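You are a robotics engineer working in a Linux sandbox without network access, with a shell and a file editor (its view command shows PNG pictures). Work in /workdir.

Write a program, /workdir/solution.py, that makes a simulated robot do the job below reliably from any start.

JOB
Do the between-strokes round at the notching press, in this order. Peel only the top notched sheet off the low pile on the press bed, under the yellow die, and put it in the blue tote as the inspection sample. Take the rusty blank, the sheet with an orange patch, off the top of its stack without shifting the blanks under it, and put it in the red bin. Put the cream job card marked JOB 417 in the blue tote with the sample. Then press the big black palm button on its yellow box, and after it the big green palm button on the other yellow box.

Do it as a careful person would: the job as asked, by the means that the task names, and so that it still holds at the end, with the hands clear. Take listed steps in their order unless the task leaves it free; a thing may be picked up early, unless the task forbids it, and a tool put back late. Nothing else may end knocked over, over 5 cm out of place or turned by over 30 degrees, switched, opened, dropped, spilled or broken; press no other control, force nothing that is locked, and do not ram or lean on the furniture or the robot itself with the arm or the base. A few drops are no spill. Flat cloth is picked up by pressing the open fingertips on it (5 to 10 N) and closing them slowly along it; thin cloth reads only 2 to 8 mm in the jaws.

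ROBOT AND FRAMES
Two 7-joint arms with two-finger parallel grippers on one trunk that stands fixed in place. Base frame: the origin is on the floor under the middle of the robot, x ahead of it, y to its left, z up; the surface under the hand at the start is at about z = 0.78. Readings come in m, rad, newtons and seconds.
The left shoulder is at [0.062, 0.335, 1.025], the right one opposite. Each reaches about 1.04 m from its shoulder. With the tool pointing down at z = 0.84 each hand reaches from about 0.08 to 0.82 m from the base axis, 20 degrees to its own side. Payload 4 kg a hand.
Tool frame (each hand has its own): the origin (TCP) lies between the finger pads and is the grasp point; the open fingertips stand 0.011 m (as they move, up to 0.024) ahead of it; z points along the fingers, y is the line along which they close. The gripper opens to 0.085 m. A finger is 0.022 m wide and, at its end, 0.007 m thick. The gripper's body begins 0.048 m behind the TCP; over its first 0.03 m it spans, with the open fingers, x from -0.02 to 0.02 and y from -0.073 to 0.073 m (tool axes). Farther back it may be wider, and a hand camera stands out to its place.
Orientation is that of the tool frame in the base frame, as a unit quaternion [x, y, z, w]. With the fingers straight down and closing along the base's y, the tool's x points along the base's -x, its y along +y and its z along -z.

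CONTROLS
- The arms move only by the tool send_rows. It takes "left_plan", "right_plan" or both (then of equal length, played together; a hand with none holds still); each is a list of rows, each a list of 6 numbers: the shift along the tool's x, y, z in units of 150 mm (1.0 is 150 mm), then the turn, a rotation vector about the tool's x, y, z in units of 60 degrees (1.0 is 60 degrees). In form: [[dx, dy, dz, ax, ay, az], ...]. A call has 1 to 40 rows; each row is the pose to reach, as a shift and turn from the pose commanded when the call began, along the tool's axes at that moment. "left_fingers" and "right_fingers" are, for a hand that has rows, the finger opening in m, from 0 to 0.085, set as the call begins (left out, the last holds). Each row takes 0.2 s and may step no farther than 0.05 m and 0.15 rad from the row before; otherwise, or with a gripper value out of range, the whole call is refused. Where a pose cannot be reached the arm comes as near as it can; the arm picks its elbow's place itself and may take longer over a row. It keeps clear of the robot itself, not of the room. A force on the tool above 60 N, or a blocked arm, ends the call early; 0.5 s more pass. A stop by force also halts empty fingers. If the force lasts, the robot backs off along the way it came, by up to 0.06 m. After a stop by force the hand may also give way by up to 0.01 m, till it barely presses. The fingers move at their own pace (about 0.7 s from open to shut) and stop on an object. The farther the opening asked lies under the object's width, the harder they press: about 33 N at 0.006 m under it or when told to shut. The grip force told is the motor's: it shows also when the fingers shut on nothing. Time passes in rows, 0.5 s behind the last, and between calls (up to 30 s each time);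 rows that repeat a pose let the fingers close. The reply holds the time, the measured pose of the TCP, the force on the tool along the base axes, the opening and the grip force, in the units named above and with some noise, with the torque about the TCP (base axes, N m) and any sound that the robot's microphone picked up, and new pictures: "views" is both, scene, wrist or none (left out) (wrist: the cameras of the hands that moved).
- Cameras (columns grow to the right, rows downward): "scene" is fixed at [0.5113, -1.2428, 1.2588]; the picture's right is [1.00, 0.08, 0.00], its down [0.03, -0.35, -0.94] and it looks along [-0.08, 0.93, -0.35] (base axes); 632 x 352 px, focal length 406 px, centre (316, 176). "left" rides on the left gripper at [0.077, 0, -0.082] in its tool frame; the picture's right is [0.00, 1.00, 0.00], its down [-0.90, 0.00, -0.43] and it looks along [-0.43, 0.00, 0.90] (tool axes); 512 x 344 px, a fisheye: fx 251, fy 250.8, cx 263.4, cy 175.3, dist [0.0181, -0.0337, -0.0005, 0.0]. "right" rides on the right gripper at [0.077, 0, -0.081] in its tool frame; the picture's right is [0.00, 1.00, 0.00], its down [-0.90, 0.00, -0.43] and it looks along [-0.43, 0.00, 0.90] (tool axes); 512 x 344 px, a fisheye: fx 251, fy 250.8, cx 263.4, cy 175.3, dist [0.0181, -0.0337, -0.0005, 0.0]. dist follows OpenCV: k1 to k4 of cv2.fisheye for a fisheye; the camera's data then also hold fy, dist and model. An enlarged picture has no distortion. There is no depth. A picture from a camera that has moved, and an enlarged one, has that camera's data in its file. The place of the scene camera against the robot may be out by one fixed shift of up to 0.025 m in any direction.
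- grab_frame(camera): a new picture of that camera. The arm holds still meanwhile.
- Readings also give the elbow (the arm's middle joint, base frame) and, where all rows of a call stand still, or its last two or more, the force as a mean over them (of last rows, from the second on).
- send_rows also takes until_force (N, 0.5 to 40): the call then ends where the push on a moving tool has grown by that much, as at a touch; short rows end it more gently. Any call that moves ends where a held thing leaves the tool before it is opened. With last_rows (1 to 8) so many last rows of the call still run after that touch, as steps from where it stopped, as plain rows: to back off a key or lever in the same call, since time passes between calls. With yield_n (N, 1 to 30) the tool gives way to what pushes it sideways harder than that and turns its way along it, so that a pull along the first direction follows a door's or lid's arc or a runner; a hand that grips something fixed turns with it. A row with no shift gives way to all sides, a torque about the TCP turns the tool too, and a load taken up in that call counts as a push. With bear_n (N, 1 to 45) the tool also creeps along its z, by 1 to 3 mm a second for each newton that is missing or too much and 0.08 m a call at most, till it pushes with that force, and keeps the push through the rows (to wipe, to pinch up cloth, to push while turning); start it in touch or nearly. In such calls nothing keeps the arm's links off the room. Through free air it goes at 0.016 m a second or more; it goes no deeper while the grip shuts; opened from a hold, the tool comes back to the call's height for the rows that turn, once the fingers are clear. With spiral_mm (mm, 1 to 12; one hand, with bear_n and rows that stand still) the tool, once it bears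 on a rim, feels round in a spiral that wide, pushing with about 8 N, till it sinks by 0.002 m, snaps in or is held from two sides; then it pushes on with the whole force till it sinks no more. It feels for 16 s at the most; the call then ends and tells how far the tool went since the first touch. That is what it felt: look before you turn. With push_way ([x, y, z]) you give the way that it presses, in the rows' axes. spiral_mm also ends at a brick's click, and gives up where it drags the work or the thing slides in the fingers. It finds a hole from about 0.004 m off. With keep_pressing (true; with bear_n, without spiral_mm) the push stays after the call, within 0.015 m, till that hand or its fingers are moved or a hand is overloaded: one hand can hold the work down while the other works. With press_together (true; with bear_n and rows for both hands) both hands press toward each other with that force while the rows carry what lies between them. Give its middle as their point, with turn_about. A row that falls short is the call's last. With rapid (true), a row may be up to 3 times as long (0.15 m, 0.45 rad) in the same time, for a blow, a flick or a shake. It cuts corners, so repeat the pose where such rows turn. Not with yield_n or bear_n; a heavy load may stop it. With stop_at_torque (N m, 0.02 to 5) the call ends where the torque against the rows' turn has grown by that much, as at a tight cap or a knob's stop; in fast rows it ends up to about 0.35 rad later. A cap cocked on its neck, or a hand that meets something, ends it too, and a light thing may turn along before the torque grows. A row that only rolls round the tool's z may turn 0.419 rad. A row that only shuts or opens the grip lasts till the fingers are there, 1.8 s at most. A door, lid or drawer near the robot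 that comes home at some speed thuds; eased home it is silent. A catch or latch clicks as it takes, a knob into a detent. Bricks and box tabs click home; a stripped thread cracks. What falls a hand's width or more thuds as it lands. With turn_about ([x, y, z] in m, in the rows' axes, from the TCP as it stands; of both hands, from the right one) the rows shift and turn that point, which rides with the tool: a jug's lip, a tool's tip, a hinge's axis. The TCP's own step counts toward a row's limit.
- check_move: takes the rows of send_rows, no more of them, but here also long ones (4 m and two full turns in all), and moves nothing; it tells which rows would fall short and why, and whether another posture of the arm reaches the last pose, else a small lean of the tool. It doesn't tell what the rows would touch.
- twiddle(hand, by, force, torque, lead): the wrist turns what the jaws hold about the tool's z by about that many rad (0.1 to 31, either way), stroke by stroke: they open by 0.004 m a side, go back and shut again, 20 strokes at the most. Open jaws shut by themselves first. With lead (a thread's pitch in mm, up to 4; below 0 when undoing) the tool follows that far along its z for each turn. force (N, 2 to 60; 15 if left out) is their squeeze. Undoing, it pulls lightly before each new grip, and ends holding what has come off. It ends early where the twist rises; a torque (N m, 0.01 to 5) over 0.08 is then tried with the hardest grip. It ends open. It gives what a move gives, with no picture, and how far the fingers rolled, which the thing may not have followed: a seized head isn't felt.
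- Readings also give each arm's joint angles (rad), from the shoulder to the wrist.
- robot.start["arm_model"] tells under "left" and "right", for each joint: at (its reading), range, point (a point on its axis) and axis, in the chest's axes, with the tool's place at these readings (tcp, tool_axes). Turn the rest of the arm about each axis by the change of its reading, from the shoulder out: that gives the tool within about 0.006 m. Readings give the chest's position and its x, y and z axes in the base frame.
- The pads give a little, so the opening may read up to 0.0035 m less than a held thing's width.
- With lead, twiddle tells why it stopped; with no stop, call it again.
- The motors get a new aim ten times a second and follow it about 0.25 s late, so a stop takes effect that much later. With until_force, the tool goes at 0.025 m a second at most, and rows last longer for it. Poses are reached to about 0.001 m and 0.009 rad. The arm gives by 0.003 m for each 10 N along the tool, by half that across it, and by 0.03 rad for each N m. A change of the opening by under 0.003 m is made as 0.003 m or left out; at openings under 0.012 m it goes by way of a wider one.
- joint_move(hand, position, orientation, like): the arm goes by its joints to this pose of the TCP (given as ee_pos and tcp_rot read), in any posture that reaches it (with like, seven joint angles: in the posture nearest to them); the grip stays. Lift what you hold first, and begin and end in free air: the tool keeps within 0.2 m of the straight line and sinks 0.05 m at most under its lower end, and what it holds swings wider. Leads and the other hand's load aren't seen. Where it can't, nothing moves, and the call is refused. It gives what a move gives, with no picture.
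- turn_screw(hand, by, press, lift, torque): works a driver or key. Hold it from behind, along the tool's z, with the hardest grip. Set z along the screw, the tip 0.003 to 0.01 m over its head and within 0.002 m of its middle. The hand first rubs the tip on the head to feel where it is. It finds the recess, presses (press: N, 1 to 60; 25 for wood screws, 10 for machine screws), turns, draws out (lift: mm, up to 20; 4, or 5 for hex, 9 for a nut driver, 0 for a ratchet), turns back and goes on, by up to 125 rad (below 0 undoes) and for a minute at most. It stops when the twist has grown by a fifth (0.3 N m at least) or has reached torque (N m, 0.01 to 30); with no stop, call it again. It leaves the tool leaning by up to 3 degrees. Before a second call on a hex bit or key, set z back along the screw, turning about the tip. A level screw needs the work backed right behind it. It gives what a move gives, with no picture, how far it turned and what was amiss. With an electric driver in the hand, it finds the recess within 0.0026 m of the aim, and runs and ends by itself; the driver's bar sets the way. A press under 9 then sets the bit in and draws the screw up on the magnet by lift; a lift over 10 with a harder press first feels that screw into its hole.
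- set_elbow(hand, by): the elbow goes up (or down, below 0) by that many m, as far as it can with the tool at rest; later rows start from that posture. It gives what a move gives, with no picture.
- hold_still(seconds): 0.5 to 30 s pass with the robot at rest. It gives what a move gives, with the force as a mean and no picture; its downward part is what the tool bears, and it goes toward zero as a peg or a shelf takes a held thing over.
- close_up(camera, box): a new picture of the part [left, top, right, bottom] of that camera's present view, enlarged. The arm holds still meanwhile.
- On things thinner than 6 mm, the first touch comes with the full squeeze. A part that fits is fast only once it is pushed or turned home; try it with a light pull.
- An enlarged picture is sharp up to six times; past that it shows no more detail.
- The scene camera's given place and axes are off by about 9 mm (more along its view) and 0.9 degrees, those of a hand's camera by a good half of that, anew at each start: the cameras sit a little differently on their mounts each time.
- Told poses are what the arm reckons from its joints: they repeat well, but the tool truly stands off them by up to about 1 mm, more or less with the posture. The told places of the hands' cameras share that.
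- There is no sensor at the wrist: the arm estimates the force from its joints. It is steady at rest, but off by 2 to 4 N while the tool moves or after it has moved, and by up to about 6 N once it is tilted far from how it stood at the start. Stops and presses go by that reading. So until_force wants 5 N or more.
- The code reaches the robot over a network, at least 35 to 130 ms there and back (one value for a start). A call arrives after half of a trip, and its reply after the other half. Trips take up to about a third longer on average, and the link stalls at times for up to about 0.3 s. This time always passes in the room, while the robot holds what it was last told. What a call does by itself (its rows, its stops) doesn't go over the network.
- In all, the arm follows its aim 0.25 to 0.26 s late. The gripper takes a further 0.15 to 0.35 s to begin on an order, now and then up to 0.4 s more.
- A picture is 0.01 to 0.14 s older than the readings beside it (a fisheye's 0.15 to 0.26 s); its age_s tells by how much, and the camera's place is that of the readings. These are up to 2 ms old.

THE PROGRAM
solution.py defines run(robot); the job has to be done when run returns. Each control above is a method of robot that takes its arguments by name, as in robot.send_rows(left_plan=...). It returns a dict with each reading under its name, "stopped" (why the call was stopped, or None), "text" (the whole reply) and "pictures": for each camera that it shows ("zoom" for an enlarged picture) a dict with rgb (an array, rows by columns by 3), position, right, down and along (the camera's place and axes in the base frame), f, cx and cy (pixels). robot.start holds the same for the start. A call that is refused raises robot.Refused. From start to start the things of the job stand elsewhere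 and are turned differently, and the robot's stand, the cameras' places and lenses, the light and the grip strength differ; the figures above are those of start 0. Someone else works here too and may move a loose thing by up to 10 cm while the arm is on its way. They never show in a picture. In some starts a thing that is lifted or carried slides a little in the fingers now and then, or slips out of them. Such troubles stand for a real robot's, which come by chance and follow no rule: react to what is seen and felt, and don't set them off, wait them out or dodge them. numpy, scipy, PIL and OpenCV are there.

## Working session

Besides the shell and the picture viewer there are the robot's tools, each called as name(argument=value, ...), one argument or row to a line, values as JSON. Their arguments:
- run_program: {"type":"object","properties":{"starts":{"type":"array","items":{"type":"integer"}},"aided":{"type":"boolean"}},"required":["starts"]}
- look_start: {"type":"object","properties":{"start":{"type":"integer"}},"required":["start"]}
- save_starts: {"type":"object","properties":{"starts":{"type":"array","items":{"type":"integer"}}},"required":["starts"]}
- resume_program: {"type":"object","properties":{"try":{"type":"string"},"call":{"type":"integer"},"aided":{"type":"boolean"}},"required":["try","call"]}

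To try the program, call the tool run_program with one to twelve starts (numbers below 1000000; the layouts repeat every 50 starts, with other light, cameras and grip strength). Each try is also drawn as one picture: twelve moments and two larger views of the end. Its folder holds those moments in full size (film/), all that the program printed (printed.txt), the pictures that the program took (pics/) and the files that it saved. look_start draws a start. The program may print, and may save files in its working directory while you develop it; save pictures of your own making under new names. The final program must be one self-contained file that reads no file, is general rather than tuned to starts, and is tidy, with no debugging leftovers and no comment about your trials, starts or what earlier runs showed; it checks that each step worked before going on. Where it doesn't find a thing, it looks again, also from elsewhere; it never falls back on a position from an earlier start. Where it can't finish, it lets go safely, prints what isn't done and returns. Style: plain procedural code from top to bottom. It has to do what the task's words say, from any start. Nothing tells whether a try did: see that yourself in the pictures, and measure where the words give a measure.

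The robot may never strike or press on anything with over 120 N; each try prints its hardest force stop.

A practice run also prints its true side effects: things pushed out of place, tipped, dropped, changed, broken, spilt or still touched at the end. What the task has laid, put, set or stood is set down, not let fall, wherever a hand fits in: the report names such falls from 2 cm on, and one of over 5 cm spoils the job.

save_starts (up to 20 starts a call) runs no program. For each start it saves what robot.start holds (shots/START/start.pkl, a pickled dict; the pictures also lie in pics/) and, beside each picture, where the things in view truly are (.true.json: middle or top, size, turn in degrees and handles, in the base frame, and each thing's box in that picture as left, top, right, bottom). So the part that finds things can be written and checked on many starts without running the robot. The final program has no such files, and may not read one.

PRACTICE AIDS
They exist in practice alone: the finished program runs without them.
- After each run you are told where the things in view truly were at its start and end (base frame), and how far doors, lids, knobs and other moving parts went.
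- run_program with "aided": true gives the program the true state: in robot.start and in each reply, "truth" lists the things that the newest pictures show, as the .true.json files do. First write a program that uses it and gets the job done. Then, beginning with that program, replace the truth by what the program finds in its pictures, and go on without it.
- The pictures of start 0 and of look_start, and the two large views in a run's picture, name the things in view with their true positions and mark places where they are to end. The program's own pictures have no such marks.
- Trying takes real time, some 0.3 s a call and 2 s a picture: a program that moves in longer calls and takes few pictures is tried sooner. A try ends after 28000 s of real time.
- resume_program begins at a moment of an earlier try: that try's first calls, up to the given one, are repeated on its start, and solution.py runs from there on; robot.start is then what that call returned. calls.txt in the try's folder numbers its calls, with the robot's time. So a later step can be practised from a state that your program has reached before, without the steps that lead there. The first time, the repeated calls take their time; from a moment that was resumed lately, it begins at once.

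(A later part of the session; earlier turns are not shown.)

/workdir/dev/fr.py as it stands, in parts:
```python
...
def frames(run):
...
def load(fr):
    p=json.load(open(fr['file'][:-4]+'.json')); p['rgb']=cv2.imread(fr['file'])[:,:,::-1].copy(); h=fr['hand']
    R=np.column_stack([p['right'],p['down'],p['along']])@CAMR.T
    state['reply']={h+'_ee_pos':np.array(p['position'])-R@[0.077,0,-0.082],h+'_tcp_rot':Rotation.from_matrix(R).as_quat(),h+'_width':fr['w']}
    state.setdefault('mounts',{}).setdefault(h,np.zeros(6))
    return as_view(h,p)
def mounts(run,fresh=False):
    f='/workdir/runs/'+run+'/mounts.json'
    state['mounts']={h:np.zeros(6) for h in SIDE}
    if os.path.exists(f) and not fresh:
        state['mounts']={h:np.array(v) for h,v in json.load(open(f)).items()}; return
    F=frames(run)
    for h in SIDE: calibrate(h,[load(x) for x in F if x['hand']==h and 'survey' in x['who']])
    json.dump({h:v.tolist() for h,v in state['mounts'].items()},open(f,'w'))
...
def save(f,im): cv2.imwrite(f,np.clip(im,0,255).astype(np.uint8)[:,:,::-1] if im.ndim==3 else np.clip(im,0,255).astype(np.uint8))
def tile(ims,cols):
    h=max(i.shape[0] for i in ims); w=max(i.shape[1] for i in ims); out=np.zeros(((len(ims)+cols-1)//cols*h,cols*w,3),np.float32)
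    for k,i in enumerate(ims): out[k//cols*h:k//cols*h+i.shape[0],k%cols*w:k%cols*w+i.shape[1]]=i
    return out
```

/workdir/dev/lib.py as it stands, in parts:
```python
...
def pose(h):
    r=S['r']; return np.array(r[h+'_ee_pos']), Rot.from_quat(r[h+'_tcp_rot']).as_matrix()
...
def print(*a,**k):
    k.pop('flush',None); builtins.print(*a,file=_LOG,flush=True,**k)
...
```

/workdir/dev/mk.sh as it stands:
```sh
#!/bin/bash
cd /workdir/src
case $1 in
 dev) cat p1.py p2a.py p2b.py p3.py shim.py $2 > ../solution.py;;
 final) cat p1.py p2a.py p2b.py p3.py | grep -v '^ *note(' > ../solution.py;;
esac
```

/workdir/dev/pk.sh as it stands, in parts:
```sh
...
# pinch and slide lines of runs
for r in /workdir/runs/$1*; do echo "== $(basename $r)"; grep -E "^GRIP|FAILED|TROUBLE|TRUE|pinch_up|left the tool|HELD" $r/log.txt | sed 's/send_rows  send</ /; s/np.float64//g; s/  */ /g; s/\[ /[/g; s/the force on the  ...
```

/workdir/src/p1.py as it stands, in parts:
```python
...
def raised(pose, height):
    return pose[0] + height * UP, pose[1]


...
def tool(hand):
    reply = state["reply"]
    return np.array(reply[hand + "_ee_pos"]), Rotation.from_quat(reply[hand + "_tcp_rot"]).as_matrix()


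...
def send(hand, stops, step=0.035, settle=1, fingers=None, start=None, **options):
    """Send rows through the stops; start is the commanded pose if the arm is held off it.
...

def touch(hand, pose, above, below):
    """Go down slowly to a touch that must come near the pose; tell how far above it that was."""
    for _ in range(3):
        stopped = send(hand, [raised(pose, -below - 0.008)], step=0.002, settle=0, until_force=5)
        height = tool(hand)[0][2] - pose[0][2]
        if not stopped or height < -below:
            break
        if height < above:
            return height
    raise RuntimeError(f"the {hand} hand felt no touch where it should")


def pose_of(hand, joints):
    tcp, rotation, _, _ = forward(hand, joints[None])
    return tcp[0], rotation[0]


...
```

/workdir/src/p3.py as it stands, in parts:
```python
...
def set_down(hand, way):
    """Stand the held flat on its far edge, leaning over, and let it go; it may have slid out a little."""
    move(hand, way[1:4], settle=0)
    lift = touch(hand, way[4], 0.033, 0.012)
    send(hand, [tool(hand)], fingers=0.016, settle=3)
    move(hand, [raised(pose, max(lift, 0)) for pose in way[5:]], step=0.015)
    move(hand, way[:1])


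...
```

run_program(
  starts=[245,247,249,251,252,253,254,255],
  aided=true,
)

```text
start 245: the program ran to its end; ended at 412 s after 158 calls; force stops 0; side effects: job card is still touched; job card was dropped, not set down; job card was let fall 17 cm into its place; picture: runs/058_start245/film.png
truly, at the start (base frame, m): notched sheet middle [0.819, -0.203, 0.787], turned -77.0 degrees; dispatch tote middle [0.343, -0.675, 0.84], turned -118.0 degrees; rusty blank middle [0.702, 0.234, 0.88], turned -90.0 degrees; reject bin middle [0.326, 0.027, 0.843], turned -1.0 degrees; job card middle [0.3, -0.324, 0.811], turned -90.0 degrees; black palm button middle [0.535, -0.02, 0.849], slid to -0.0 (shut 0.0, open 0.006); green palm button middle [0.535, -0.4, 0.849], slid to -0.0 (shut 0.0, open 0.006); sanding block middle [0.3, -0.324, 0.795], turned -90.0 degrees; counter reset button middle [0.515, 0.155, 0.852], slid to -0.0 (shut 0.0, open 0.005); mode selector middle [0.53, 0.25, 0.854], turned to 0.0 degrees (shut 0.0, open 60.0)
truly, at the end (base frame, m): notched sheet middle [0.819, -0.203, 0.787], turned -77.0 degrees; dispatch tote middle [0.343, -0.675, 0.84], turned -118.0 degrees; rusty blank middle [0.702, 0.234, 0.88], turned -90.0 degrees; reject bin middle [0.326, 0.027, 0.843], turned -1.0 degrees; job card middle [0.143, -0.264, 0.741], turned -88.0 degrees; black palm button middle [0.535, -0.02, 0.849], slid to -0.0 (shut 0.0, open 0.006); green palm button middle [0.535, -0.4, 0.849], slid to -0.0 (shut 0.0, open 0.006); big spanner middle [0.255, 0.674, 0.785], turned -88.0 degrees; marker pen middle [0.35, 0.65, 0.789], turned -82.0 degrees; sanding block middle [0.303, -0.292, 0.795], turned -90.0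 degrees
truly, parts that move: black palm button slides from 0 (shut) to 6 (open) mm: -0 at the start, -0 to -0 on the way, -0 at the end; green palm button slides from 0 (shut) to 6 (open) mm: -0 at the start, -0 to -0 on the way, -0 at the end; counter reset button slides from 0 (shut) to 5 (open) mm: -0 at the start, -0 to -0 on the way, -0 at the end; mode selector turns from 0 (shut) to 60 (open) degrees: 0 at the start, 0 to 0 on the way, 0 at the end; stop button slides from 0 (shut) to 5 (open) mm: -0 at the start, -0 to -0 on the way, -0 at the end; start button slides from 0 (shut) to 5 (open) mm: -0 at the start, -0 to -0 on the way, -0 at the end; emergency stop knob slides from 0 (shut) to 8 (open) mm: 0 at the start, 0 to 0 on the way, 0 at the end; mains isolator turns from 0 (shut) to 90 (open) degrees: 90 at the start, 90 to 90 on the way, 90 at the end
The round is done.

start 247: the program ran to its end; ended at 404 s after 163 calls; force stops 0; side effects: none; picture: runs/058_start247/film.png
truly, at the start (base frame, m): notched sheet middle [0.819, -0.153, 0.787], turned -77.0 degrees; dispatch tote middle [0.343, -0.564, 0.84], turned 153.0 degrees; rusty blank middle [0.702, 0.284, 0.88], turned -90.0 degrees; reject bin middle [0.29, 0.22, 0.842], turned -166.0 degrees; job card middle [0.3, -0.162, 0.811], turned -90.0 degrees; black palm button middle [0.535, 0.03, 0.849], slid to -0.0 (shut 0.0, open 0.006); green palm button middle [0.535, -0.35, 0.849], slid to -0.0 (shut 0.0, open 0.006); counter reset button middle [0.515, 0.205, 0.852], slid to -0.0 (shut 0.0, open 0.005); mode selector middle [0.53, 0.3, 0.854], turned to 0.0 degrees (shut 0.0, open 60.0)
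truly, at the end (base frame, m): notched sheet middle [0.819, -0.153, 0.787], turned -77.0 degrees; dispatch tote middle [0.343, -0.564, 0.84], turned 153.0 degrees; rusty blank middle [0.702, 0.284, 0.88], turned -90.0 degrees; reject bin middle [0.29, 0.22, 0.842], turned -166.0 degrees; job card middle [0.369, -0.558, 0.785], turned -117.0 degrees; black palm button middle [0.535, 0.03, 0.849], slid to -0.0 (shut 0.0, open 0.006); green palm button middle [0.535, -0.35, 0.849], slid to -0.0 (shut 0.0, open 0.006); big spanner middle [0.255, 0.724, 0.785], turned -88.0 degrees; marker pen middle [0.35, 0.7, 0.789], turned -82.0 degrees; mains isolator middle [0.43, -0.83, 0.863], turned to 90.0 degrees (shut 0.0, open 90.0)
truly, parts that move: black palm button slides from 0 (shut) to 6 (open) mm: -0 at the start, -0 to -0 on the way, -0 at the end; green palm button slides from 0 (shut) to 6 (open) mm: -0 at the start, -0 to -0 on the way, -0 at the end; counter reset button slides from 0 (shut) to 5 (open) mm: -0 at the start, -0 to -0 on the way, -0 at the end; mode selector turns from 0 (shut) to 60 (open) degrees: 0 at the start, 0 to 0 on the way, 0 at the end; stop button slides from 0 (shut) to 5 (open) mm: -0 at the start, -0 to -0 on the way, -0 at the end; start button slides from 0 (shut) to 5 (open) mm: -0 at the start, -0 to -0 on the way, -0 at the end; emergency stop knob slides from 0 (shut) to 8 (open) mm: 0 at the start, 0 to 0 on the way, 0 at the end; mains isolator turns from 0 (shut) to 90 (open) degrees: 90 at the start, 90 to 90 on the way, 90 at the end
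The round is done.

start 249: the program ran to its end; ended at 212 s after 89 calls; force stops 0; side effects: job card was dropped, not set down; job card was let fall 8 cm into its place; picture: runs/058_start249/film.png
truly, at the start (base frame, m): notched sheet middle [0.819, -0.203, 0.787], turned -77.0 degrees; dispatch tote middle [0.423, -0.224, 0.841], turned 99.0 degrees; rusty blank middle [0.702, 0.234, 0.88], turned -90.0 degrees; reject bin middle [0.348, 0.35, 0.842], turned -99.0 degrees; job card middle [0.3, 0.033, 0.811], turned -90.0 degrees; black palm button middle [0.535, -0.02, 0.849], slid to -0.0 (shut 0.0, open 0.006); green palm button middle [0.535, -0.4, 0.849], slid to -0.0 (shut 0.0, open 0.006); counter reset button middle [0.515, 0.155, 0.852], slid to -0.0 (shut 0.0, open 0.005); mode selector middle [0.53, 0.25, 0.854], turned to 0.0 degrees (shut 0.0, open 60.0); stop button middle [0.52, 0.315, 0.852], slid to -0.0 (shut 0.0, open 0.005); sanding block middle [0.3, 0.033, 0.795], turned -90.0 degrees; steel blank middle [0.702, 0.234, 0.879], turned -91.0 degrees; steel blank middle [0.702, 0.234, 0.879], turned -91.0 degrees; steel blank middle [0.702, 0.234, 0.878], turned -91.0 degrees; steel blank middle [0.702, 0.234, 0.877], turned -91.0 degrees; steel blank middle [0.701, 0.235, 0.875], turned -92.0 degrees
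truly, at the end (base frame, m): notched sheet middle [0.819, -0.203, 0.787], turned -77.0 degrees; dispatch tote middle [0.423, -0.224, 0.841], turned 99.0 degrees; rusty blank middle [0.702, 0.234, 0.88], turned -90.0 degrees; reject bin middle [0.348, 0.35, 0.842], turned -99.0 degrees; job card middle [0.389, 0.032, 0.781], turned -92.0 degrees; black palm button middle [0.535, -0.02, 0.849], slid to -0.0 (shut 0.0, open 0.006); green palm button middle [0.535, -0.4, 0.849], slid to -0.0 (shut 0.0, open 0.006); sanding block middle [0.313, 0.034, 0.795], turned -92.0 degrees; counter reset button middle [0.515, 0.155, 0.852], slid to -0.0 (shut 0.0, open 0.005); mode selector middle [0.53, 0.25, 0.854], turned to 0.0 degrees (shut 0.0, open 60.0); stop button middle [0.52, 0.315, 0.852], slid to -0.0 (shut 0.0, open 0.005); start button middle [0.52, 0.365, 0.852], slid to -0.0 (shut 0.0, open 0.005); steel blank middle [0.702, 0.234, 0.879], turned -91.0 degrees; steel blank middle [0.702, 0.234, 0.878], turned -91.0 degrees; steel blank middle [0.701, 0.235, 0.875], turned -92.0 degrees; steel blank middle [0.702, 0.234, 0.879], turned -91.0 degrees
truly, parts that move: black palm button slides from 0 (shut) to 6 (open) mm: -0 at the start, -0 to -0 on the way, -0 at the end; green palm button slides from 0 (shut) to 6 (open) mm: -0 at the start, -0 to -0 on the way, -0 at the end; counter reset button slides from 0 (shut) to 5 (open) mm: -0 at the start, -0 to -0 on the way, -0 at the end; mode selector turns from 0 (shut) to 60 (open) degrees: 0 at the start, 0 to 0 on the way, 0 at the end; stop button slides from 0 (shut) to 5 (open) mm: -0 at the start, -0 to -0 on the way, -0 at the end; start button slides from 0 (shut) to 5 (open) mm: -0 at the start,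 -0 to -0 on the way, -0 at the end; emergency stop knob slides from 0 (shut) to 8 (open) mm: 0 at the start, 0 to 0 on the way, 0 at the end; mains isolator turns from 0 (shut) to 90 (open) degrees: 90 at the start, 90 to 90 on the way, 90 at the end
The round is done.

start 251: the program ran to its end; ended at 447 s after 177 calls; force stops 0; side effects: none; picture: runs/058_start251/film.png
truly, at the start (base frame, m): notched sheet middle [0.819, -0.153, 0.787], turned -77.0 degrees; dispatch tote middle [0.33, -0.59, 0.84], turned 8.0 degrees; rusty blank middle [0.702, 0.284, 0.88], turned -90.0 degrees; reject bin middle [0.316, 0.354, 0.842], turned 137.0 degrees; job card middle [0.338, -0.09, 0.811], turned -90.0 degrees; black palm button middle [0.535, 0.03, 0.849], slid to -0.0 (shut 0.0, open 0.006); green palm button middle [0.535, -0.35, 0.849], slid to -0.0 (shut 0.0, open 0.006); counter reset button middle [0.515, 0.205, 0.852], slid to -0.0 (shut 0.0, open 0.005); mode selector middle [0.53, 0.3, 0.854], turned to 0.0 degrees (shut 0.0, open 60.0); stop button middle [0.52, 0.365, 0.852], slid to -0.0 (shut 0.0, open 0.005); sanding block middle [0.338, -0.09, 0.795], turned -90.0 degrees
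truly, at the end (base frame, m): notched sheet middle [0.819, -0.153, 0.787], turned -77.0 degrees; dispatch tote middle [0.33, -0.589, 0.84], turned 8.0 degrees; rusty blank middle [0.702, 0.284, 0.88], turned -90.0 degrees; reject bin middle [0.316, 0.354, 0.842], turned 137.0 degrees; job card middle [0.341, -0.542, 0.785], turned -172.0 degrees; black palm button middle [0.535, 0.03, 0.849], slid to -0.0 (shut 0.0, open 0.006); green palm button middle [0.535, -0.35, 0.849], slid to -0.0 (shut 0.0, open 0.006); big spanner middle [0.255, 0.724, 0.785], turned -88.0 degrees; marker pen middle [0.35, 0.7, 0.789], turned -82.0 degrees
truly, parts that move: black palm button slides from 0 (shut) to 6 (open) mm: -0 at the start, -0 to -0 on the way, -0 at the end; green palm button slides from 0 (shut) to 6 (open) mm: -0 at the start, -0 to -0 on the way, -0 at the end; counter reset button slides from 0 (shut) to 5 (open) mm: -0 at the start, -0 to -0 on the way, -0 at the end; mode selector turns from 0 (shut) to 60 (open) degrees: 0 at the start, 0 to 0 on the way, 0 at the end; stop button slides from 0 (shut) to 5 (open) mm: -0 at the start, -0 to -0 on the way, -0 at the end; start button slides from 0 (shut) to 5 (open) mm: -0 at the start, -0 to -0 on the way, -0 at the end; emergency stop knob slides from 0 (shut) to 8 (open) mm: 0 at the start, 0 to 0 on the way, 0 at the end; mains isolator turns from 0 (shut) to 90 (open) degrees: 90 at the start, 90 to 90 on the way, 90 at the end
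The round is done.

start 252: the program ran to its end; ended at 368 s after 136 calls; force stops 0; side effects: none; picture: runs/058_start252/film.png
truly, at the start (base frame, m): notched sheet middle [0.819, -0.203, 0.787], turned -77.0 degrees; dispatch tote middle [0.374, -0.329, 0.84], turned 85.0 degrees; rusty blank middle [0.702, 0.234, 0.88], turned -90.0 degrees; reject bin middle [0.333, 0.248, 0.842], turned 3.0 degrees; job card middle [0.3, -0.071, 0.811], turned -90.0 degrees; black palm button middle [0.535, -0.02, 0.849], slid to -0.0 (shut 0.0, open 0.006); green palm button middle [0.535, -0.4, 0.849], slid to -0.0 (shut 0.0, open 0.006); counter reset button middle [0.515, 0.155, 0.852], slid to -0.0 (shut 0.0, open 0.005); mode selector middle [0.53, 0.25, 0.854], turned to 0.0 degrees (shut 0.0, open 60.0); sanding block middle [0.3, -0.071, 0.795], turned -90.0 degrees; stop button middle [0.52, 0.315, 0.852], slid to -0.0 (shut 0.0, open 0.005)
truly, at the end (base frame, m): notched sheet middle [0.819, -0.203, 0.787], turned -77.0 degrees; dispatch tote middle [0.374, -0.329, 0.84], turned 85.0 degrees; rusty blank middle [0.702, 0.234, 0.88], turned -90.0 degrees; reject bin middle [0.333, 0.248, 0.842], turned 3.0 degrees; job card middle [0.397, -0.273, 0.785], turned -96.0 degrees; black palm button middle [0.535, -0.02, 0.849], slid to -0.0 (shut 0.0, open 0.006); green palm button middle [0.535, -0.4, 0.849], slid to -0.0 (shut 0.0, open 0.006); big spanner middle [0.255, 0.674, 0.785], turned -88.0 degrees; marker pen middle [0.35, 0.65, 0.789], turned -82.0 degrees; sanding block middle [0.312, -0.072, 0.795], turned -91.0 degrees
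truly, parts that move: black palm button slides from 0 (shut) to 6 (open) mm: -0 at the start, -0 to -0 on the way, -0 at the end; green palm button slides from 0 (shut) to 6 (open) mm: -0 at the start, -0 to -0 on the way, -0 at the end; counter reset button slides from 0 (shut) to 5 (open) mm: -0 at the start, -0 to -0 on the way, -0 at the end; mode selector turns from 0 (shut) to 60 (open) degrees: 0 at the start, 0 to 0 on the way, 0 at the end; stop button slides from 0 (shut) to 5 (open) mm: -0 at the start, -0 to -0 on the way, -0 at the end; start button slides from 0 (shut) to 5 (open) mm: -0 at the start, -0 to -0 on the way, -0 at the end; emergency stop knob slides from 0 (shut) to 8 (open) mm: 0 at the start, 0 to 0 on the way, 0 at the end; mains isolator turns from 0 (shut) to 90 (open) degrees: 90 at the start, 90 to 90 on the way, 90 at the end
The round is done.

start 253: the program ran to its end; ended at 359 s after 147 calls; force stops 0; side effects: none; picture: runs/058_start253/film.png
truly, at the start (base frame, m): notched sheet middle [0.819, -0.203, 0.787], turned -77.0 degrees; dispatch tote middle [0.391, -0.385, 0.84], turned -90.0 degrees; rusty blank middle [0.702, 0.234, 0.88], turned -90.0 degrees; reject bin middle [0.374, 0.365, 0.842], turned 176.0 degrees; job card middle [0.3, -0.029, 0.811], turned -90.0 degrees; black palm button middle [0.535, -0.02, 0.849], slid to -0.0 (shut 0.0, open 0.006); green palm button middle [0.535, -0.4, 0.849], slid to -0.0 (shut 0.0, open 0.006); counter reset button middle [0.515, 0.155, 0.852], slid to -0.0 (shut 0.0, open 0.005); mode selector middle [0.53, 0.25, 0.854], turned to 0.0 degrees (shut 0.0, open 60.0); stop button middle [0.52, 0.315, 0.852], slid to -0.0 (shut 0.0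, open 0.005); start button middle [0.52, 0.365, 0.852], slid to -0.0 (shut 0.0, open 0.005); steel blank middle [0.702, 0.234, 0.879], turned -91.0 degrees; steel blank middle [0.702, 0.234, 0.879], turned -91.0 degrees; steel blank middle [0.702, 0.234, 0.878], turned -91.0 degrees; steel blank middle [0.702, 0.234, 0.877], turned -91.0 degrees; steel blank middle [0.701, 0.235, 0.875], turned -92.0 degrees
truly, at the end (base frame, m): notched sheet middle [0.819, -0.203, 0.787], turned -77.0 degrees; dispatch tote middle [0.391, -0.385, 0.84], turned -90.0 degrees; rusty blank middle [0.702, 0.234, 0.88], turned -90.0 degrees; reject bin middle [0.374, 0.365, 0.842], turned 176.0 degrees; job card middle [0.407, -0.328, 0.785], turned -90.0 degrees; black palm button middle [0.535, -0.02, 0.849], slid to -0.0 (shut 0.0, open 0.006); green palm button middle [0.535, -0.4, 0.849], slid to -0.0 (shut 0.0, open 0.006); big spanner middle [0.255, 0.674, 0.785], turned -88.0 degrees; marker pen middle [0.35, 0.65, 0.789], turned -82.0 degrees
truly, parts that move: black palm button slides from 0 (shut) to 6 (open) mm: -0 at the start, -0 to -0 on the way, -0 at the end; green palm button slides from 0 (shut) to 6 (open) mm: -0 at the start, -0 to -0 on the way, -0 at the end; counter reset button slides from 0 (shut) to 5 (open) mm: -0 at the start, -0 to -0 on the way, -0 at the end; mode selector turns from 0 (shut) to 60 (open) degrees: 0 at the start, 0 to 0 on the way, 0 at the end; stop button slides from 0 (shut) to 5 (open) mm: -0 at the start, -0 to -0 on the way, -0 at the end; start button slides from 0 (shut) to 5 (open) mm: -0 at the start, -0 to -0 on the way, -0 at the end; emergency stop knob slides from 0 (shut) to 8 (open) mm: 0 at the start, 0 to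 0 on the way, 0 at the end; mains isolator turns from 0 (shut) to 90 (open) degrees: 90 at the start, 90 to 90 on the way, 90 at the end
The round is done.

start 254: the program ran to its end; ended at 240 s after 100 calls; force stops 0; side effects: none; picture: runs/058_start254/film.png
truly, at the start (base frame, m): notched sheet middle [0.819, -0.203, 0.787], turned -77.0 degrees; dispatch tote middle [0.382, -0.675, 0.84], turned -179.0 degrees; rusty blank middle [0.702, 0.234, 0.88], turned -90.0 degrees; reject bin middle [0.318, 0.041, 0.843], turned -155.0 degrees; job card middle [0.3, -0.219, 0.811], turned -90.0 degrees; black palm button middle [0.535, -0.02, 0.849], slid to -0.0 (shut 0.0, open 0.006); green palm button middle [0.535, -0.4, 0.849], slid to -0.0 (shut 0.0, open 0.006); counter reset button middle [0.515, 0.155, 0.852], slid to -0.0 (shut 0.0, open 0.005); sanding block middle [0.3, -0.219, 0.795], turned -90.0 degrees; mode selector middle [0.53, 0.25, 0.854], turned to 0.0 degrees (shut 0.0, open 60.0); stop button middle [0.52, 0.315, 0.852], slid to -0.0 (shut 0.0, open 0.005)
truly, at the end (base frame, m): notched sheet middle [0.819, -0.203, 0.787], turned -77.0 degrees; dispatch tote middle [0.382, -0.675, 0.84], turned -178.0 degrees; rusty blank middle [0.702, 0.234, 0.88], turned -90.0 degrees; reject bin middle [0.318, 0.041, 0.843], turned -155.0 degrees; job card middle [0.452, -0.668, 0.785], turned -179.0 degrees; black palm button middle [0.535, -0.02, 0.849], slid to -0.0 (shut 0.0, open 0.006); green palm button middle [0.535, -0.4, 0.849], slid to -0.0 (shut 0.0, open 0.006); mains isolator middle [0.43, -0.88, 0.863], turned to 90.0 degrees (shut 0.0, open 90.0); big spanner middle [0.255, 0.674, 0.785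], turned -88.0 degrees; marker pen middle [0.35, 0.65, 0.789], turned -82.0 degrees
truly, parts that move: black palm button slides from 0 (shut) to 6 (open) mm: -0 at the start, -0 to -0 on the way, -0 at the end; green palm button slides from 0 (shut) to 6 (open) mm: -0 at the start, -0 to -0 on the way, -0 at the end; counter reset button slides from 0 (shut) to 5 (open) mm: -0 at the start, -0 to -0 on the way, -0 at the end; mode selector turns from 0 (shut) to 60 (open) degrees: 0 at the start, 0 to 0 on the way, 0 at the end; stop button slides from 0 (shut) to 5 (open) mm: -0 at the start, -0 to -0 on the way, -0 at the end; start button slides from 0 (shut) to 5 (open) mm: -0 at the start, -0 to -0 on the way, -0 at the end; emergency stop knob slides from 0 (shut) to 8 (open) mm: 0 at the start, 0 to 0 on the way, 0 at the end; mains isolator turns from 0 (shut) to 90 (open) degrees: 90 at the start, 90 to 90 on the way, 90 at the end
The round is done.

start 255: the program ran to its end; ended at 400 s after 158 calls; force stops 0; side effects: none; picture: runs/058_start255/film.png
truly, at the start (base frame, m): notched sheet middle [0.819, -0.203, 0.787], turned -77.0 degrees; dispatch tote middle [0.364, -0.522, 0.84], turned -51.0 degrees; rusty blank middle [0.702, 0.234, 0.88], turned -90.0 degrees; reject bin middle [0.401, 0.1, 0.843], turned 0.0 degrees; job card middle [0.362, -0.14, 0.811], turned -90.0 degrees; black palm button middle [0.535, -0.02, 0.849], slid to -0.0 (shut 0.0, open 0.006); green palm button middle [0.535, -0.4, 0.849], slid to -0.0 (shut 0.0, open 0.006); counter reset button middle [0.515, 0.155, 0.852], slid to -0.0 (shut 0.0, open 0.005); mode selector middle [0.53, 0.25, 0.854], turned to 0.0 degrees (shut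 0.0, open 60.0); stop button middle [0.52, 0.315, 0.852], slid to -0.0 (shut 0.0, open 0.005)
truly, at the end (base frame, m): notched sheet middle [0.819, -0.203, 0.787], turned -77.0 degrees; dispatch tote middle [0.348, -0.501, 0.84], turned -48.0 degrees; rusty blank middle [0.702, 0.234, 0.88], turned -90.0 degrees; reject bin middle [0.401, 0.1, 0.843], turned 0.0 degrees; job card middle [0.312, -0.44, 0.785], turned -49.0 degrees; black palm button middle [0.535, -0.02, 0.849], slid to -0.0 (shut 0.0, open 0.006); green palm button middle [0.535, -0.4, 0.849], slid to -0.0 (shut 0.0, open 0.006); big spanner middle [0.255, 0.674, 0.785], turned -88.0 degrees; marker pen middle [0.35, 0.65, 0.789], turned -82.0 degrees
truly, parts that move: black palm button slides from 0 (shut) to 6 (open) mm: -0 at the start, -0 to -0 on the way, -0 at the end; green palm button slides from 0 (shut) to 6 (open) mm: -0 at the start, -0 to -0 on the way, -0 at the end; counter reset button slides from 0 (shut) to 5 (open) mm: -0 at the start, -0 to -0 on the way, -0 at the end; mode selector turns from 0 (shut) to 60 (open) degrees: 0 at the start, 0 to 0 on the way, 0 at the end; stop button slides from 0 (shut) to 5 (open) mm: -0 at the start, -0 to -0 on the way, -0 at the end; start button slides from 0 (shut) to 5 (open) mm: -0 at the start, -0 to -0 on the way, -0 at the end; emergency stop knob slides from 0 (shut) to 8 (open) mm: 0 at the start, 0 to 0 on the way, 0 at the end; mains isolator turns from 0 (shut) to 90 (open) degrees: 90 at the start, 90 to 90 on the way, 90 at the end
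The round is done.
```

```bash
cd /workdir; for s in 245 247 249 251 252 253 254 255; do echo "== $s"; grep -E "^(DROP|RECOVERED|FAILED|FETCH|TROUBLE|CORK)|TRUE (job|sand|disp)|left the tool" runs/058_start$s/log.txt | sed 's/np.float64//g; s/array//g; s/  */ /g; s/\(\.[0-9][0-9][0-9]\)[0-9]*/\1/g; s/TRUE job card/c/; s/TRUE sanding block/k/' | cut -c1-130 | tr '\n' ';' ; echo; done; grep -B8 "TRUE disp" runs/058_start255/log.txt | cut -c1-150
```

```text
== 245
 c [0.3, -0.308, 0.811] -90.0 tilt 0;DROP job card 1 [ 0.298 -0.262 1.057]; c [0.143, -0.264, 0.741] -88.0 tilt 0; k [0.303, -0.292, 0.795] -90.0 tilt 0;FAILED the job card was not found;
== 247
 c [0.315, -0.163, 0.811] -90.0 tilt 0;CORK 0.368 [ 0.000 -0.000 -0.002 ] 1.557;DROP job card 0 [ 0.351 -0.163 0.994]; c [0.383, -0.161, 0.781] -90.0 tilt 0; k [0.307, -0.162, 0.795] -90.0 tilt 0;FETCH (([ 0.382, -0.161, 0.782 ]), (90.0)) (([ 0.584, -0.119, 0.782 ]), (120.0)) (([ 0.584, -0.119, 0.782 ]), (120.0)) right 0; c [0.576, -0.124, 0.781] -60.0 tilt 0; c [0.583, -0.118, 0.781] -60.0 tilt 0;113 281.0 r joint_move joints_to<travel<hover [ 0.467 -0.214 1.134] F [ 3.4 -3.3 -0.2] w 0.0 25.7 [ 0.3 0. 0.1 1.6 -0. 1.2 -0.1] t;TROUBLE the right arm was stopped on its way (stopped (right hand): the held thing left the tool; the commanded pose is now the me; c [0.399, -0.246, 0.781] -93.0 tilt 0;FETCH (([ 0.399, -0.247, 0.782 ]), (87.0)) (([ 0.584, -0.119, 0.782 ]), (120.0)) (([ 0.584, -0.119, 0.782 ]), (120.0)) right 0; c [0.578, -0.122, 0.781] -59.0 tilt 0; c [0.585, -0.118, 0.781] -60.0 tilt 0; c [0.375, -0.546, 1.1] -125.0 tilt 79; c [0.369, -0.558, 0.785] -117.0 tilt 0;RECOVERED job card;
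== 249
 c [0.316, 0.034, 0.811] -90.0 tilt 0;CORK 0.508 [ 0.000 -0.000 -0.002 ] 0.548;DROP job card 0 [0.352 0.034 0.994]; c [0.389, 0.032, 0.781] -92.0 tilt 0; k [0.313, 0.034, 0.795] -92.0 tilt 0;FAILED the fallen job card cannot be slid to the bench's edge;
== 251
 c [0.339, -0.106, 0.811] -90.0 tilt 0;DROP job card 2 [ 0.337 -0.152 1.084]; c [0.437, -0.156, 0.781] -118.0 tilt 0; k [0.338, -0.102, 0.795] -89.0 tilt 0;FETCH (([ 0.436, -0.154 , 0.782 ]), (63.0)) (([ 0.590, -0.146, 0.782 ]), (30.0)) (([ 0.590, -0.146, 0.782 ]), (30.0)) right 90; c [0.587, -0.147, 0.781] -150.0 tilt 0; c [0.591, -0.147, 0.781] -150.0 tilt 0; c [0.342, -0.549, 1.118] -172.0 tilt 76; c [0.341, -0.542, 0.785] -172.0 tilt 0;FAILED the job card was not found;
== 252
 c [0.316, -0.072, 0.811] -90.0 tilt 0;DROP job card 0 [ 0.353 -0.071 0.994]; c [0.392, -0.07, 0.781] -90.0 tilt 0; k [0.312, -0.072, 0.795] -91.0 tilt 0;FETCH (([ 0.391, -0.069, 0.782 ]), (90.0)) (([ 0.584, -0.167 , 0.782 ]), (120.0)) (([ 0.474, -0.118, 0.782 ]), (120.0)) right 90; c [0.473, -0.118, 0.781] -61.0 tilt 0;FETCH (([ 0.473, -0.117, 0.782 ]), (120.0)) (([ 0.584, -0.167 , 0.782 ]), (120.0)) (([ 0.584, -0.167 , 0.782 ]), (120.0)) right 18; c [0.572, -0.165, 0.781] -45.0 tilt 0;FETCH (([ 0.572, -0.164, 0.782 ]), (135.0)) (([ 0.584, -0.167 , 0.782 ]), (120.0)) (([ 0.584, -0.167 , 0.782 ]), (120.0)) right 27; c [0.585, -0.167, 0.781] -58.0 tilt 0; c [0.398, -0.261, 1.1] -102.0 tilt 79; c [0.397, -0.273, 0.785] -96.0 tilt 0;RECOVERED job card;
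== 253
 c [0.314, -0.029, 0.811] -90.0 tilt 0;DROP job card 2 [ 0.353 -0.028 1.048]; c [0.383, -0.029, 0.781] -91.0 tilt 0; k [0.311, -0.029, 0.795] -90.0 tilt 0;CORK 0.506 [ 0.010 -0.000 -0.002 ] -0.293;FETCH (([ 0.382, -0.027, 0.782 ]), (90.0)) (([ 0.584, -0.167, 0.782 ]), (120.0)) (([ 0.434, -0.139, 0.782 ]), (120.0)) right 270; c [0.43, -0.135, 0.781] -62.0 tilt 0;FETCH (([ 0.429, -0.134, 0.782 ]), (117.0)) (([ 0.584, -0.167, 0.782 ]), (120.0)) (([ 0.534, -0.159, 0.782 ]), (120.0)) right 180; c [0.53, -0.161, 0.781] -60.0 tilt 0;FETCH (([ 0.529, -0.160, 0.782 ]), (120.0)) (([ 0.584, -0.167, 0.782 ]), (120.0)) (([ 0.584, -0.167, 0.782 ]), (120.0)) right 180; c [0.583, -0.169, 0.781] -59.0 tilt 0; c [0.409, -0.323, 1.103] -90.0 tilt 80; c [0.407, -0.328, 0.785] -90.0 tilt 0;RECOVERED job card;
== 254
 c [0.3, -0.236, 0.811] -90.0 tilt 0;DROP job card 0 [ 0.301 -0.283 1.030]; c [0.303, -0.257, 0.811] -86.0 tilt 0; k [0.3, -0.229, 0.795] -89.0 tilt 0; c [0.301, -0.237, 0.811] -90.0 tilt 0; c [0.456, -0.67, 1.095] -172.0 tilt 78; c [0.452, -0.668, 0.785] -179.0 tilt 0;RECOVERED job card;
== 255
 c [0.362, -0.157, 0.811] -90.0 tilt 0;DROP job card 2 [ 0.361 -0.199 1.091 ]; c [0.367, -0.282, 0.781] -90.0 tilt 0; k [0.362, -0.15, 0.795] -90.0 tilt 0;FETCH (([ 0.366, -0.282, 0.782 ]), (90.0)) (([ 0.584, -0.168, 0.782 ]), (120.0)) (([ 0.414, -0.279, 0.782 ]), (120.0)) left 90; c [0.413, -0.281, 0.781] -64.0 tilt 0;FETCH (([ 0.412, -0.281, 0.782 ]), (117.0)) (([ 0.584, -0.168, 0.782 ]), (120.0)) (([ 0.584, -0.168, 0.782 ]), (120.0)) right 180; c [0.579, -0.173, 0.781] -62.0 tilt 0; c [0.584, -0.168, 0.781] -60.0 tilt 0; c [0.334, -0.46, 1.093] -61.0 tilt 77;TROUBLE the right hand felt no touch where it should; TRUE dispatch tote [0.357, -0.515, 0.84] -50.0 tilt 0; c [0.332, -0.456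, 1.09] -51.0 tilt 76;TROUBLE the right hand felt no touch where it should; TRUE dispatch tote [0.352, -0.507, 0.84] -49.0 tilt 0; c [0.323, -0.448, 1.09] -47.0 tilt 76; TRUE dispatch tote [0.348, -0.501, 0.84] -48.0 tilt 0; c [0.312, -0.44, 0.785] -49.0 tilt 0;RECOVERED job card;
TROUBLE the right hand felt no touch where it should
140 360.8 r send_rows  send<move<rise [ 0.3684 -0.4832  1.1296] F [ 1.1  0.1 -0.6] w 0.0016 17.6  
      HELD job card [-0.038 -0.004  0.073]
PUT 0 50 True [1.94, 2.16, 2.54, 2.56, 2.84, 3.04, 4.35, 5.1, 5.4, 5.68, 5.75]
141 363.2 r joint_move joints_to<travel<hover [ 0.3517 -0.463   1.1705] F [ 0.5 -0.7  0.2] w 0.0016 17.9 [-0.8  0.1 -0.   1.5 -0.4  1.7  1.4] 
      HELD job card [-0.038 -0.003  0.073]
143 364.3 r grab_frame look<hover<carry [ 0.3517 -0.4627  1.1705] F [ 0.6 -0.7  0.3] w 0.0016 17.4  
      HELD job card [-0.039 -0.004  0.073]
      TRUE dispatch tote [0.357, -0.515, 0.84] -50.0 tilt 0
--
      HELD job card [-0.039 -0.003  0.073]
148 379.3 r send_rows  send<move<rise [ 0.3608 -0.477   1.1293] F [-0.3  1.  -0.4] w 0.0016 17.9  
      HELD job card [-0.039 -0.004  0.073]
PUT 0 50 True [1.94, 2.16, 2.54, 2.56, 2.84, 3.04, 4.35, 5.1, 5.4, 5.68, 5.75]
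149 381.8 r joint_move joints_to<travel<hover [ 0.3436 -0.4549  1.1697] F [1.3 0.3 1.2] w 0.0016 17.8 [-0.9  0.  -0.1  1.5 -0.4  1.7  1.4] 
      HELD job card [-0.039 -0.004  0.073]
151 382.9 r grab_frame look<hover<carry [ 0.3435 -0.4548  1.1697] F [1.3 0.3 1.2] w 0.0016 17.5  
      HELD job card [-0.039 -0.004  0.073]
      TRUE dispatch tote [0.352, -0.507, 0.84] -49.0 tilt 0
--
152 386.2 r send_rows  send<move<set_down [ 0.3554 -0.4686  0.9201] F [0.6 0.  1.7] w 0.0016 17.5  
      HELD job card [-0.039 -0.004  0.073]
153 392.1 r send_rows  send<touch<set_down [ 0.3543 -0.4688  0.8743] F [1.7 0.5 2.7] w 0.0021 18.7  the force on the tool change
      HELD job card [-0.039 -0.013  0.072]
154 393.9 r send_rows  send<set_down<carry [ 0.3544 -0.4689  0.8744] F [1.6 0.1 2.5] w 0.0161 0.1  
155 396.7 r send_rows  send<move<set_down [ 0.3695 -0.4855  1.0134] F [-0.1  1.3  1.7] w 0.0161 0.0  
156 398.5 r send_rows  send<move<set_down [ 0.3364 -0.4466  1.1696] F [0.8 0.9 0.8] w 0.0161 0.0  
158 399.6 r grab_frame look<seen_in<transfer [ 0.3364 -0.4466  1.1691] F [0.5 1.1 0.2] w 0.0161 0.0  
      TRUE dispatch tote [0.348, -0.501, 0.84] -48.0 tilt 0
```

```bash
cd /workdir; sed -n '/^13[0-9] /,/^148/p' runs/058_start255/log.txt | grep -vE "^(QUAL|EDGES)" | sed 's/send_rows  send</ /; s/  */ /g' | cut -c1-150 | head -50; grep -E "^IN BOX" runs/058_start*/log.txt; cat > /tmp/v.py <<'E'
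exec(open('/workdir/dev/fr.py').read())
ims=[]
for r,who in (('058_start255','hover'),('058_start251','seen_in')):
    mounts(r); F=[f for f in frames(r) if who in f['who']]
    for fr in F[:3]:
        v=load(fr); print(r,fr['file'][-13:],fr['who'],v['at'])
        ims.append(v['rgb']*(0.6+0.4*v['clear'][...,None]))
save('/tmp/v.png',tile(ims,3))
E
python /tmp/v.py
```

```text
130 334.1 r pinch_up<transfer [ 0.6229 -0.2165 0.7898] F [ 1.5 -0.4 6.2] w 0.0333 1.3 
131 335.9 r pinch_up<transfer [ 0.624 -0.2149 0.7935] F [ 1.8 0.7 11.3] w 0.0216 25.2 
132 337.2 r send_rows pinch_up<transfer<transfer [ 0.6127 -0.1994 0.9029] F [ 1. -0.1 1.8] w 0.0023 19.2 
 HELD job card [-0.034 -0.001 0.061]
133 340.6 r move<rise [ 0.4504 -0.1991 1.1307] F [1.3 0.4 1. ] w 0.0023 19.4 
 HELD job card [-0.033 -0.001 0.066]
PUT 0 50 True [1.94, 2.16, 2.54, 2.56, 2.84, 3.04, 4.35, 5.1, 5.4, 5.68, 5.75]
134 345.7 r joint_move joints_to<travel<hover [ 0.35 -0.4673 1.1699] F [1.1 1.2 1.4] w 0.0021 18.3 [-0.9 0.1 -0.1 1.5 -0.4 1.7 1.4] 
 HELD job card [-0.035 -0.003 0.071]
136 346.8 r grab_frame look<hover<carry [ 0.3502 -0.467 1.17 ] F [1. 1.2 1.4] w 0.0021 18.0 
 HELD job card [-0.035 -0.002 0.071]
 TRUE job card [0.334, -0.46, 1.093] -61.0 tilt 77
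 ERR blue tote [ 0.9 -0.8] -0.5
137 350.1 r move<set_down [ 0.3691 -0.4841 0.9206] F [ 1.8 -0.1 3.9] w 0.0016 17.3 
 HELD job card [-0.036 -0.003 0.074]
138 355.9 r touch<set_down [ 0.369 -0.4842 0.8707] F [ 3.7 -0.6 5.9] w 0.0023 18.8 
 HELD job card [-0.038 -0.016 0.071]
139 357.0 r touch<set_down [ 0.3687 -0.4845 0.8663] F [ 3.7 -0.5 6.4] w 0.0023 18.6 
 HELD job card [-0.037 -0.018 0.071]
TROUBLE the right hand felt no touch where it should
140 360.8 r move<rise [ 0.3684 -0.4832 1.1296] F [ 1.1 0.1 -0.6] w 0.0016 17.6 
 HELD job card [-0.038 -0.004 0.073]
PUT 0 50 True [1.94, 2.16, 2.54, 2.56, 2.84, 3.04, 4.35, 5.1, 5.4, 5.68, 5.75]
141 363.2 r joint_move joints_to<travel<hover [ 0.3517 -0.463 1.1705] F [ 0.5 -0.7 0.2] w 0.0016 17.9 [-0.8 0.1 -0. 1.5 -0.4 1.7 1.4] 
 HELD job card [-0.038 -0.003 0.073]
143 364.3 r grab_frame look<hover<carry [ 0.3517 -0.4627 1.1705] F [ 0.6 -0.7 0.3] w 0.0016 17.4 
 HELD job card [-0.039 -0.004 0.073]
 TRUE dispatch tote [0.357, -0.515, 0.84] -50.0 tilt 0
 TRUE job card [0.332, -0.456, 1.09] -51.0 tilt 76
 ERR blue tote [ 0.9 -0.2] -0.5
144 367.6 r move<set_down [ 0.3597 -0.4757 0.9199] F [-0.3 -0.6 3.6] w 0.0016 17.2 
 HELD job card [-0.038 -0.003 0.073]
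145 373.4 r touch<set_down [ 0.3609 -0.4764 0.8705] F [ 1.3 -2.1 6.3] w 0.0023 18.5 
 HELD job card [-0.038 -0.015 0.071]
146 374.5 r touch<set_down [ 0.3613 -0.4765 0.867 ] F [ 0.9 -1.5 5.2] w 0.0023 19.1 
 HELD job card [-0.038 -0.016 0.07 ]
TROUBLE the right hand felt no touch where it should
147 378.3 r move<rise [ 0.3601 -0.4758 1.1294] F [ 0.5 0.5 -0.9] w 0.0016 17.9 
 HELD job card [-0.039 -0.003 0.073]
148 379.3 r move<rise [ 0.3608 -0.477 1.1293] F [-0.3 1. -0.4] w 0.0016 17.9 
runs/058_start247/log.txt:IN BOX 0.27393286365520103
runs/058_start251/log.txt:IN BOX 0.17074181516784087
runs/058_start251/log.txt:IN BOX 0.128470783257356
runs/058_start251/log.txt:IN BOX 0.1483630335681724
runs/058_start252/log.txt:IN BOX 0.24533775383340242
runs/058_start253/log.txt:IN BOX 0.3290509738914215
runs/058_start254/log.txt:IN BOX 0.5631993369249897
runs/058_start255/log.txt:IN BOX 0.3452134272689598
    MOUNT left [ 4.156 -0.985 -3.627] [ 0.115 -0.322  0.193] 1443 2004
    MOUNT right [ 0.228  3.35  -5.077] [-0.022  0.389 -0.064] 1028 2290
058_start255 165_right.png ['look', 'hover', 'carry', 'carry'] [ 0.395 -0.457  1.277]
058_start255 173_right.png ['look', 'hover', 'carry', 'carry'] [ 0.396 -0.452  1.277]
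058_start255 182_right.png ['look', 'hover', 'carry', 'carry'] [ 0.388 -0.444  1.276]
    MOUNT left [-0.59   3.355 -0.782] [ 0.184 -0.164 -0.185] 1060 1809
    MOUNT right [ 3.868 -2.61   1.023] [-0.108 -0.097 -0.455] 1377 2668
058_start251 146_right.png ['look', 'seen_in', 'transfer', 'transfer'] [ 0.414 -0.57   1.269]
058_start251 149_right.png ['look', 'seen_in', 'transfer', 'transfer'] [ 0.378 -0.591  1.202]
058_start251 154_right.png ['look', 'seen_in', 'transfer', 'transfer'] [ 0.422 -0.591  1.165]
```

View /tmp/v.png

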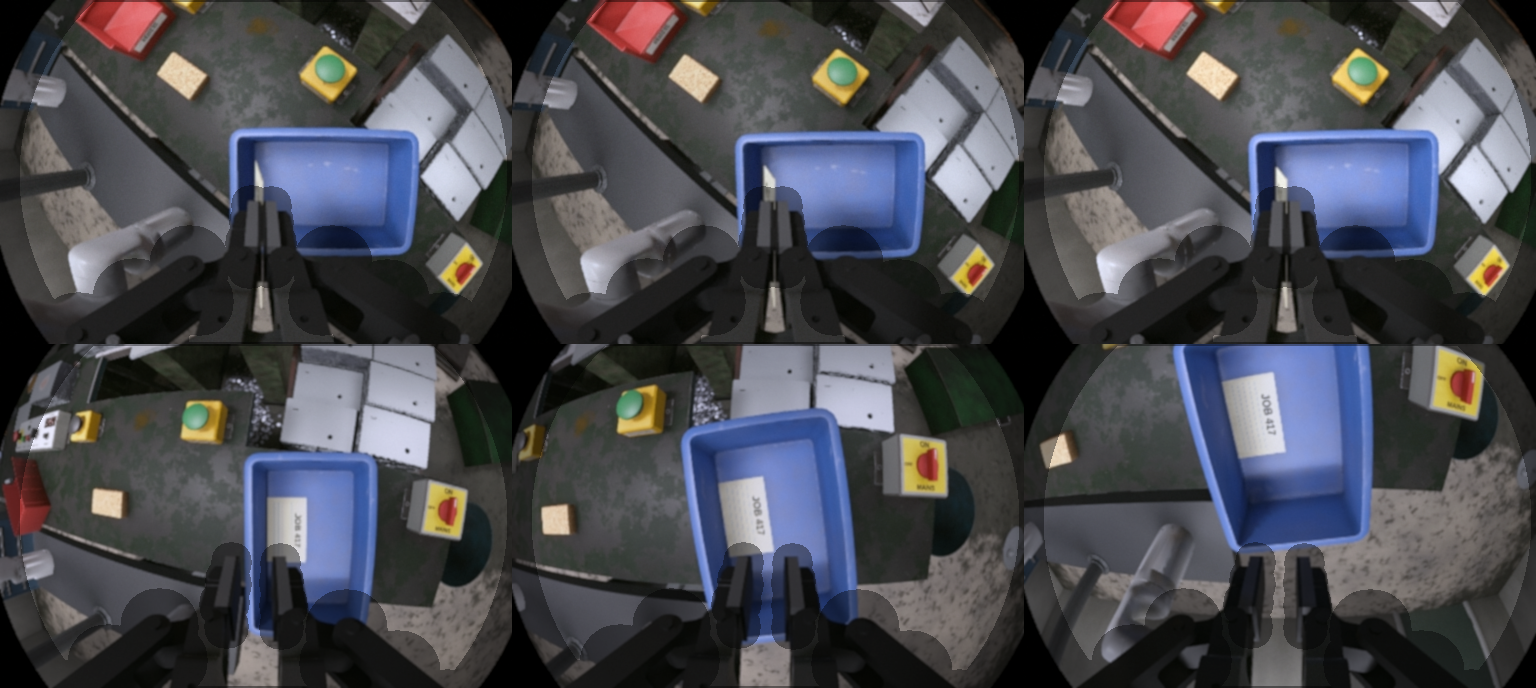

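```bash
cd /workdir; cat > /tmp/sd.py <<'E'
import re,glob,numpy as np,collections
R=collections.defaultdict(list); I=collections.defaultdict(list)
for f in sorted(glob.glob('/workdir/runs/05[1-8]*/log.txt')):
    name=None; z0=None; last=None
    for l in open(f):
        m=re.match(r' *HELD (job card|notched sheet|rusty blank)',l)
        if m: name=m[1]
        m=re.match(r' *\d+ +[\d.]+ [lr] send_rows +send<(move|touch)<set_down \[([^\]]*)\] F \[([^\]]*)\]',l)
        if m:
            z=float(m[2].split()[2])
            if m[1]=='move': z0=z
            else: R[name].append('%d%s'%(round(1000*(z-z0+0.035)),'' if 'force' in l else '!'))
        if l.startswith('IN BOX') and not '058_' in f: I[name].append(round(float(l.split()[2]),2))
for n in R: print(n,' '.join(R[n])); print('   seen',I[n])
E
python /tmp/sd.py
```

```text
notched sheet 5 0 1 1 1 3 10 1 -2 -4 6 2 -3 -2 2 8
   seen [0.97, 0.91, 0.98, 0.97, 0.96, 0.95, 0.96, 0.92, 0.9, 0.95, 0.93, 0.97, 0.94, 0.97, 1.11, 1.0]
rusty blank 2 1 0 1 3 10 0 -3 -5 -3 -3 -8 -3 -4 2 -2 -4 -1 27
   seen [1.08, 0.98, 1.11, 1.04, 1.01, 0.98, 1.04, 1.01, 1.01, 1.06, 1.1, 1.05, 0.99, 0.79, 1.11, 1.01, 1.09, 0.96, 1.02, 1.04]
job card -4 0 -1 -5 -12! -3 5 7 -3 -9 0 -1 0 -1 1 10 -6 -8 -7 -15! -19! -14! -18! -11
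   seen [0.5, 1.1, 1.01, 0.96, 0.93, 0.87, 1.07, 0.57, 0.0, 0.34, 0.69, 0.58, 0.61, 0.48, 0.49, 0.17, 0.19]
```

```bash
cd /workdir; python - <<'E'
p=open('src/p1.py').read()
a=p.index("def touch("); b=p.index("def pose_of")
p=p[:a]+'''def lower(hand, pose, above, below):
    """Go down slowly until a touch near the pose, or to so far below it; tells the height over the pose."""
    for _ in range(3):
        send(hand, [raised(pose, -below)], step=0.002, settle=0, until_force=5)
        height = tool(hand)[0][2] - pose[0][2]
        if height < above:
            return height
    raise RuntimeError(f"the {hand} hand met something on its way down")


def touch(hand, pose, above, below):
    """Go down to a touch that must come near the pose; tells the height over the pose."""
    height = lower(hand, pose, above, below + 0.008)
    if height < -below:
        raise RuntimeError(f"the {hand} hand felt no touch where it should")
    return height


'''+p[b:]
open('src/p1.py','w').write(p)
p=open('src/p3.py').read()
p=p.replace("lift = touch(hand, way[4], 0.033, 0.012)","lift = lower(hand, way[4], 0.033, 0.006)")
open('src/p3.py','w').write(p)
E
cp -r src backup/src_059; dev/mk.sh dev
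```

```text
(no output)
```

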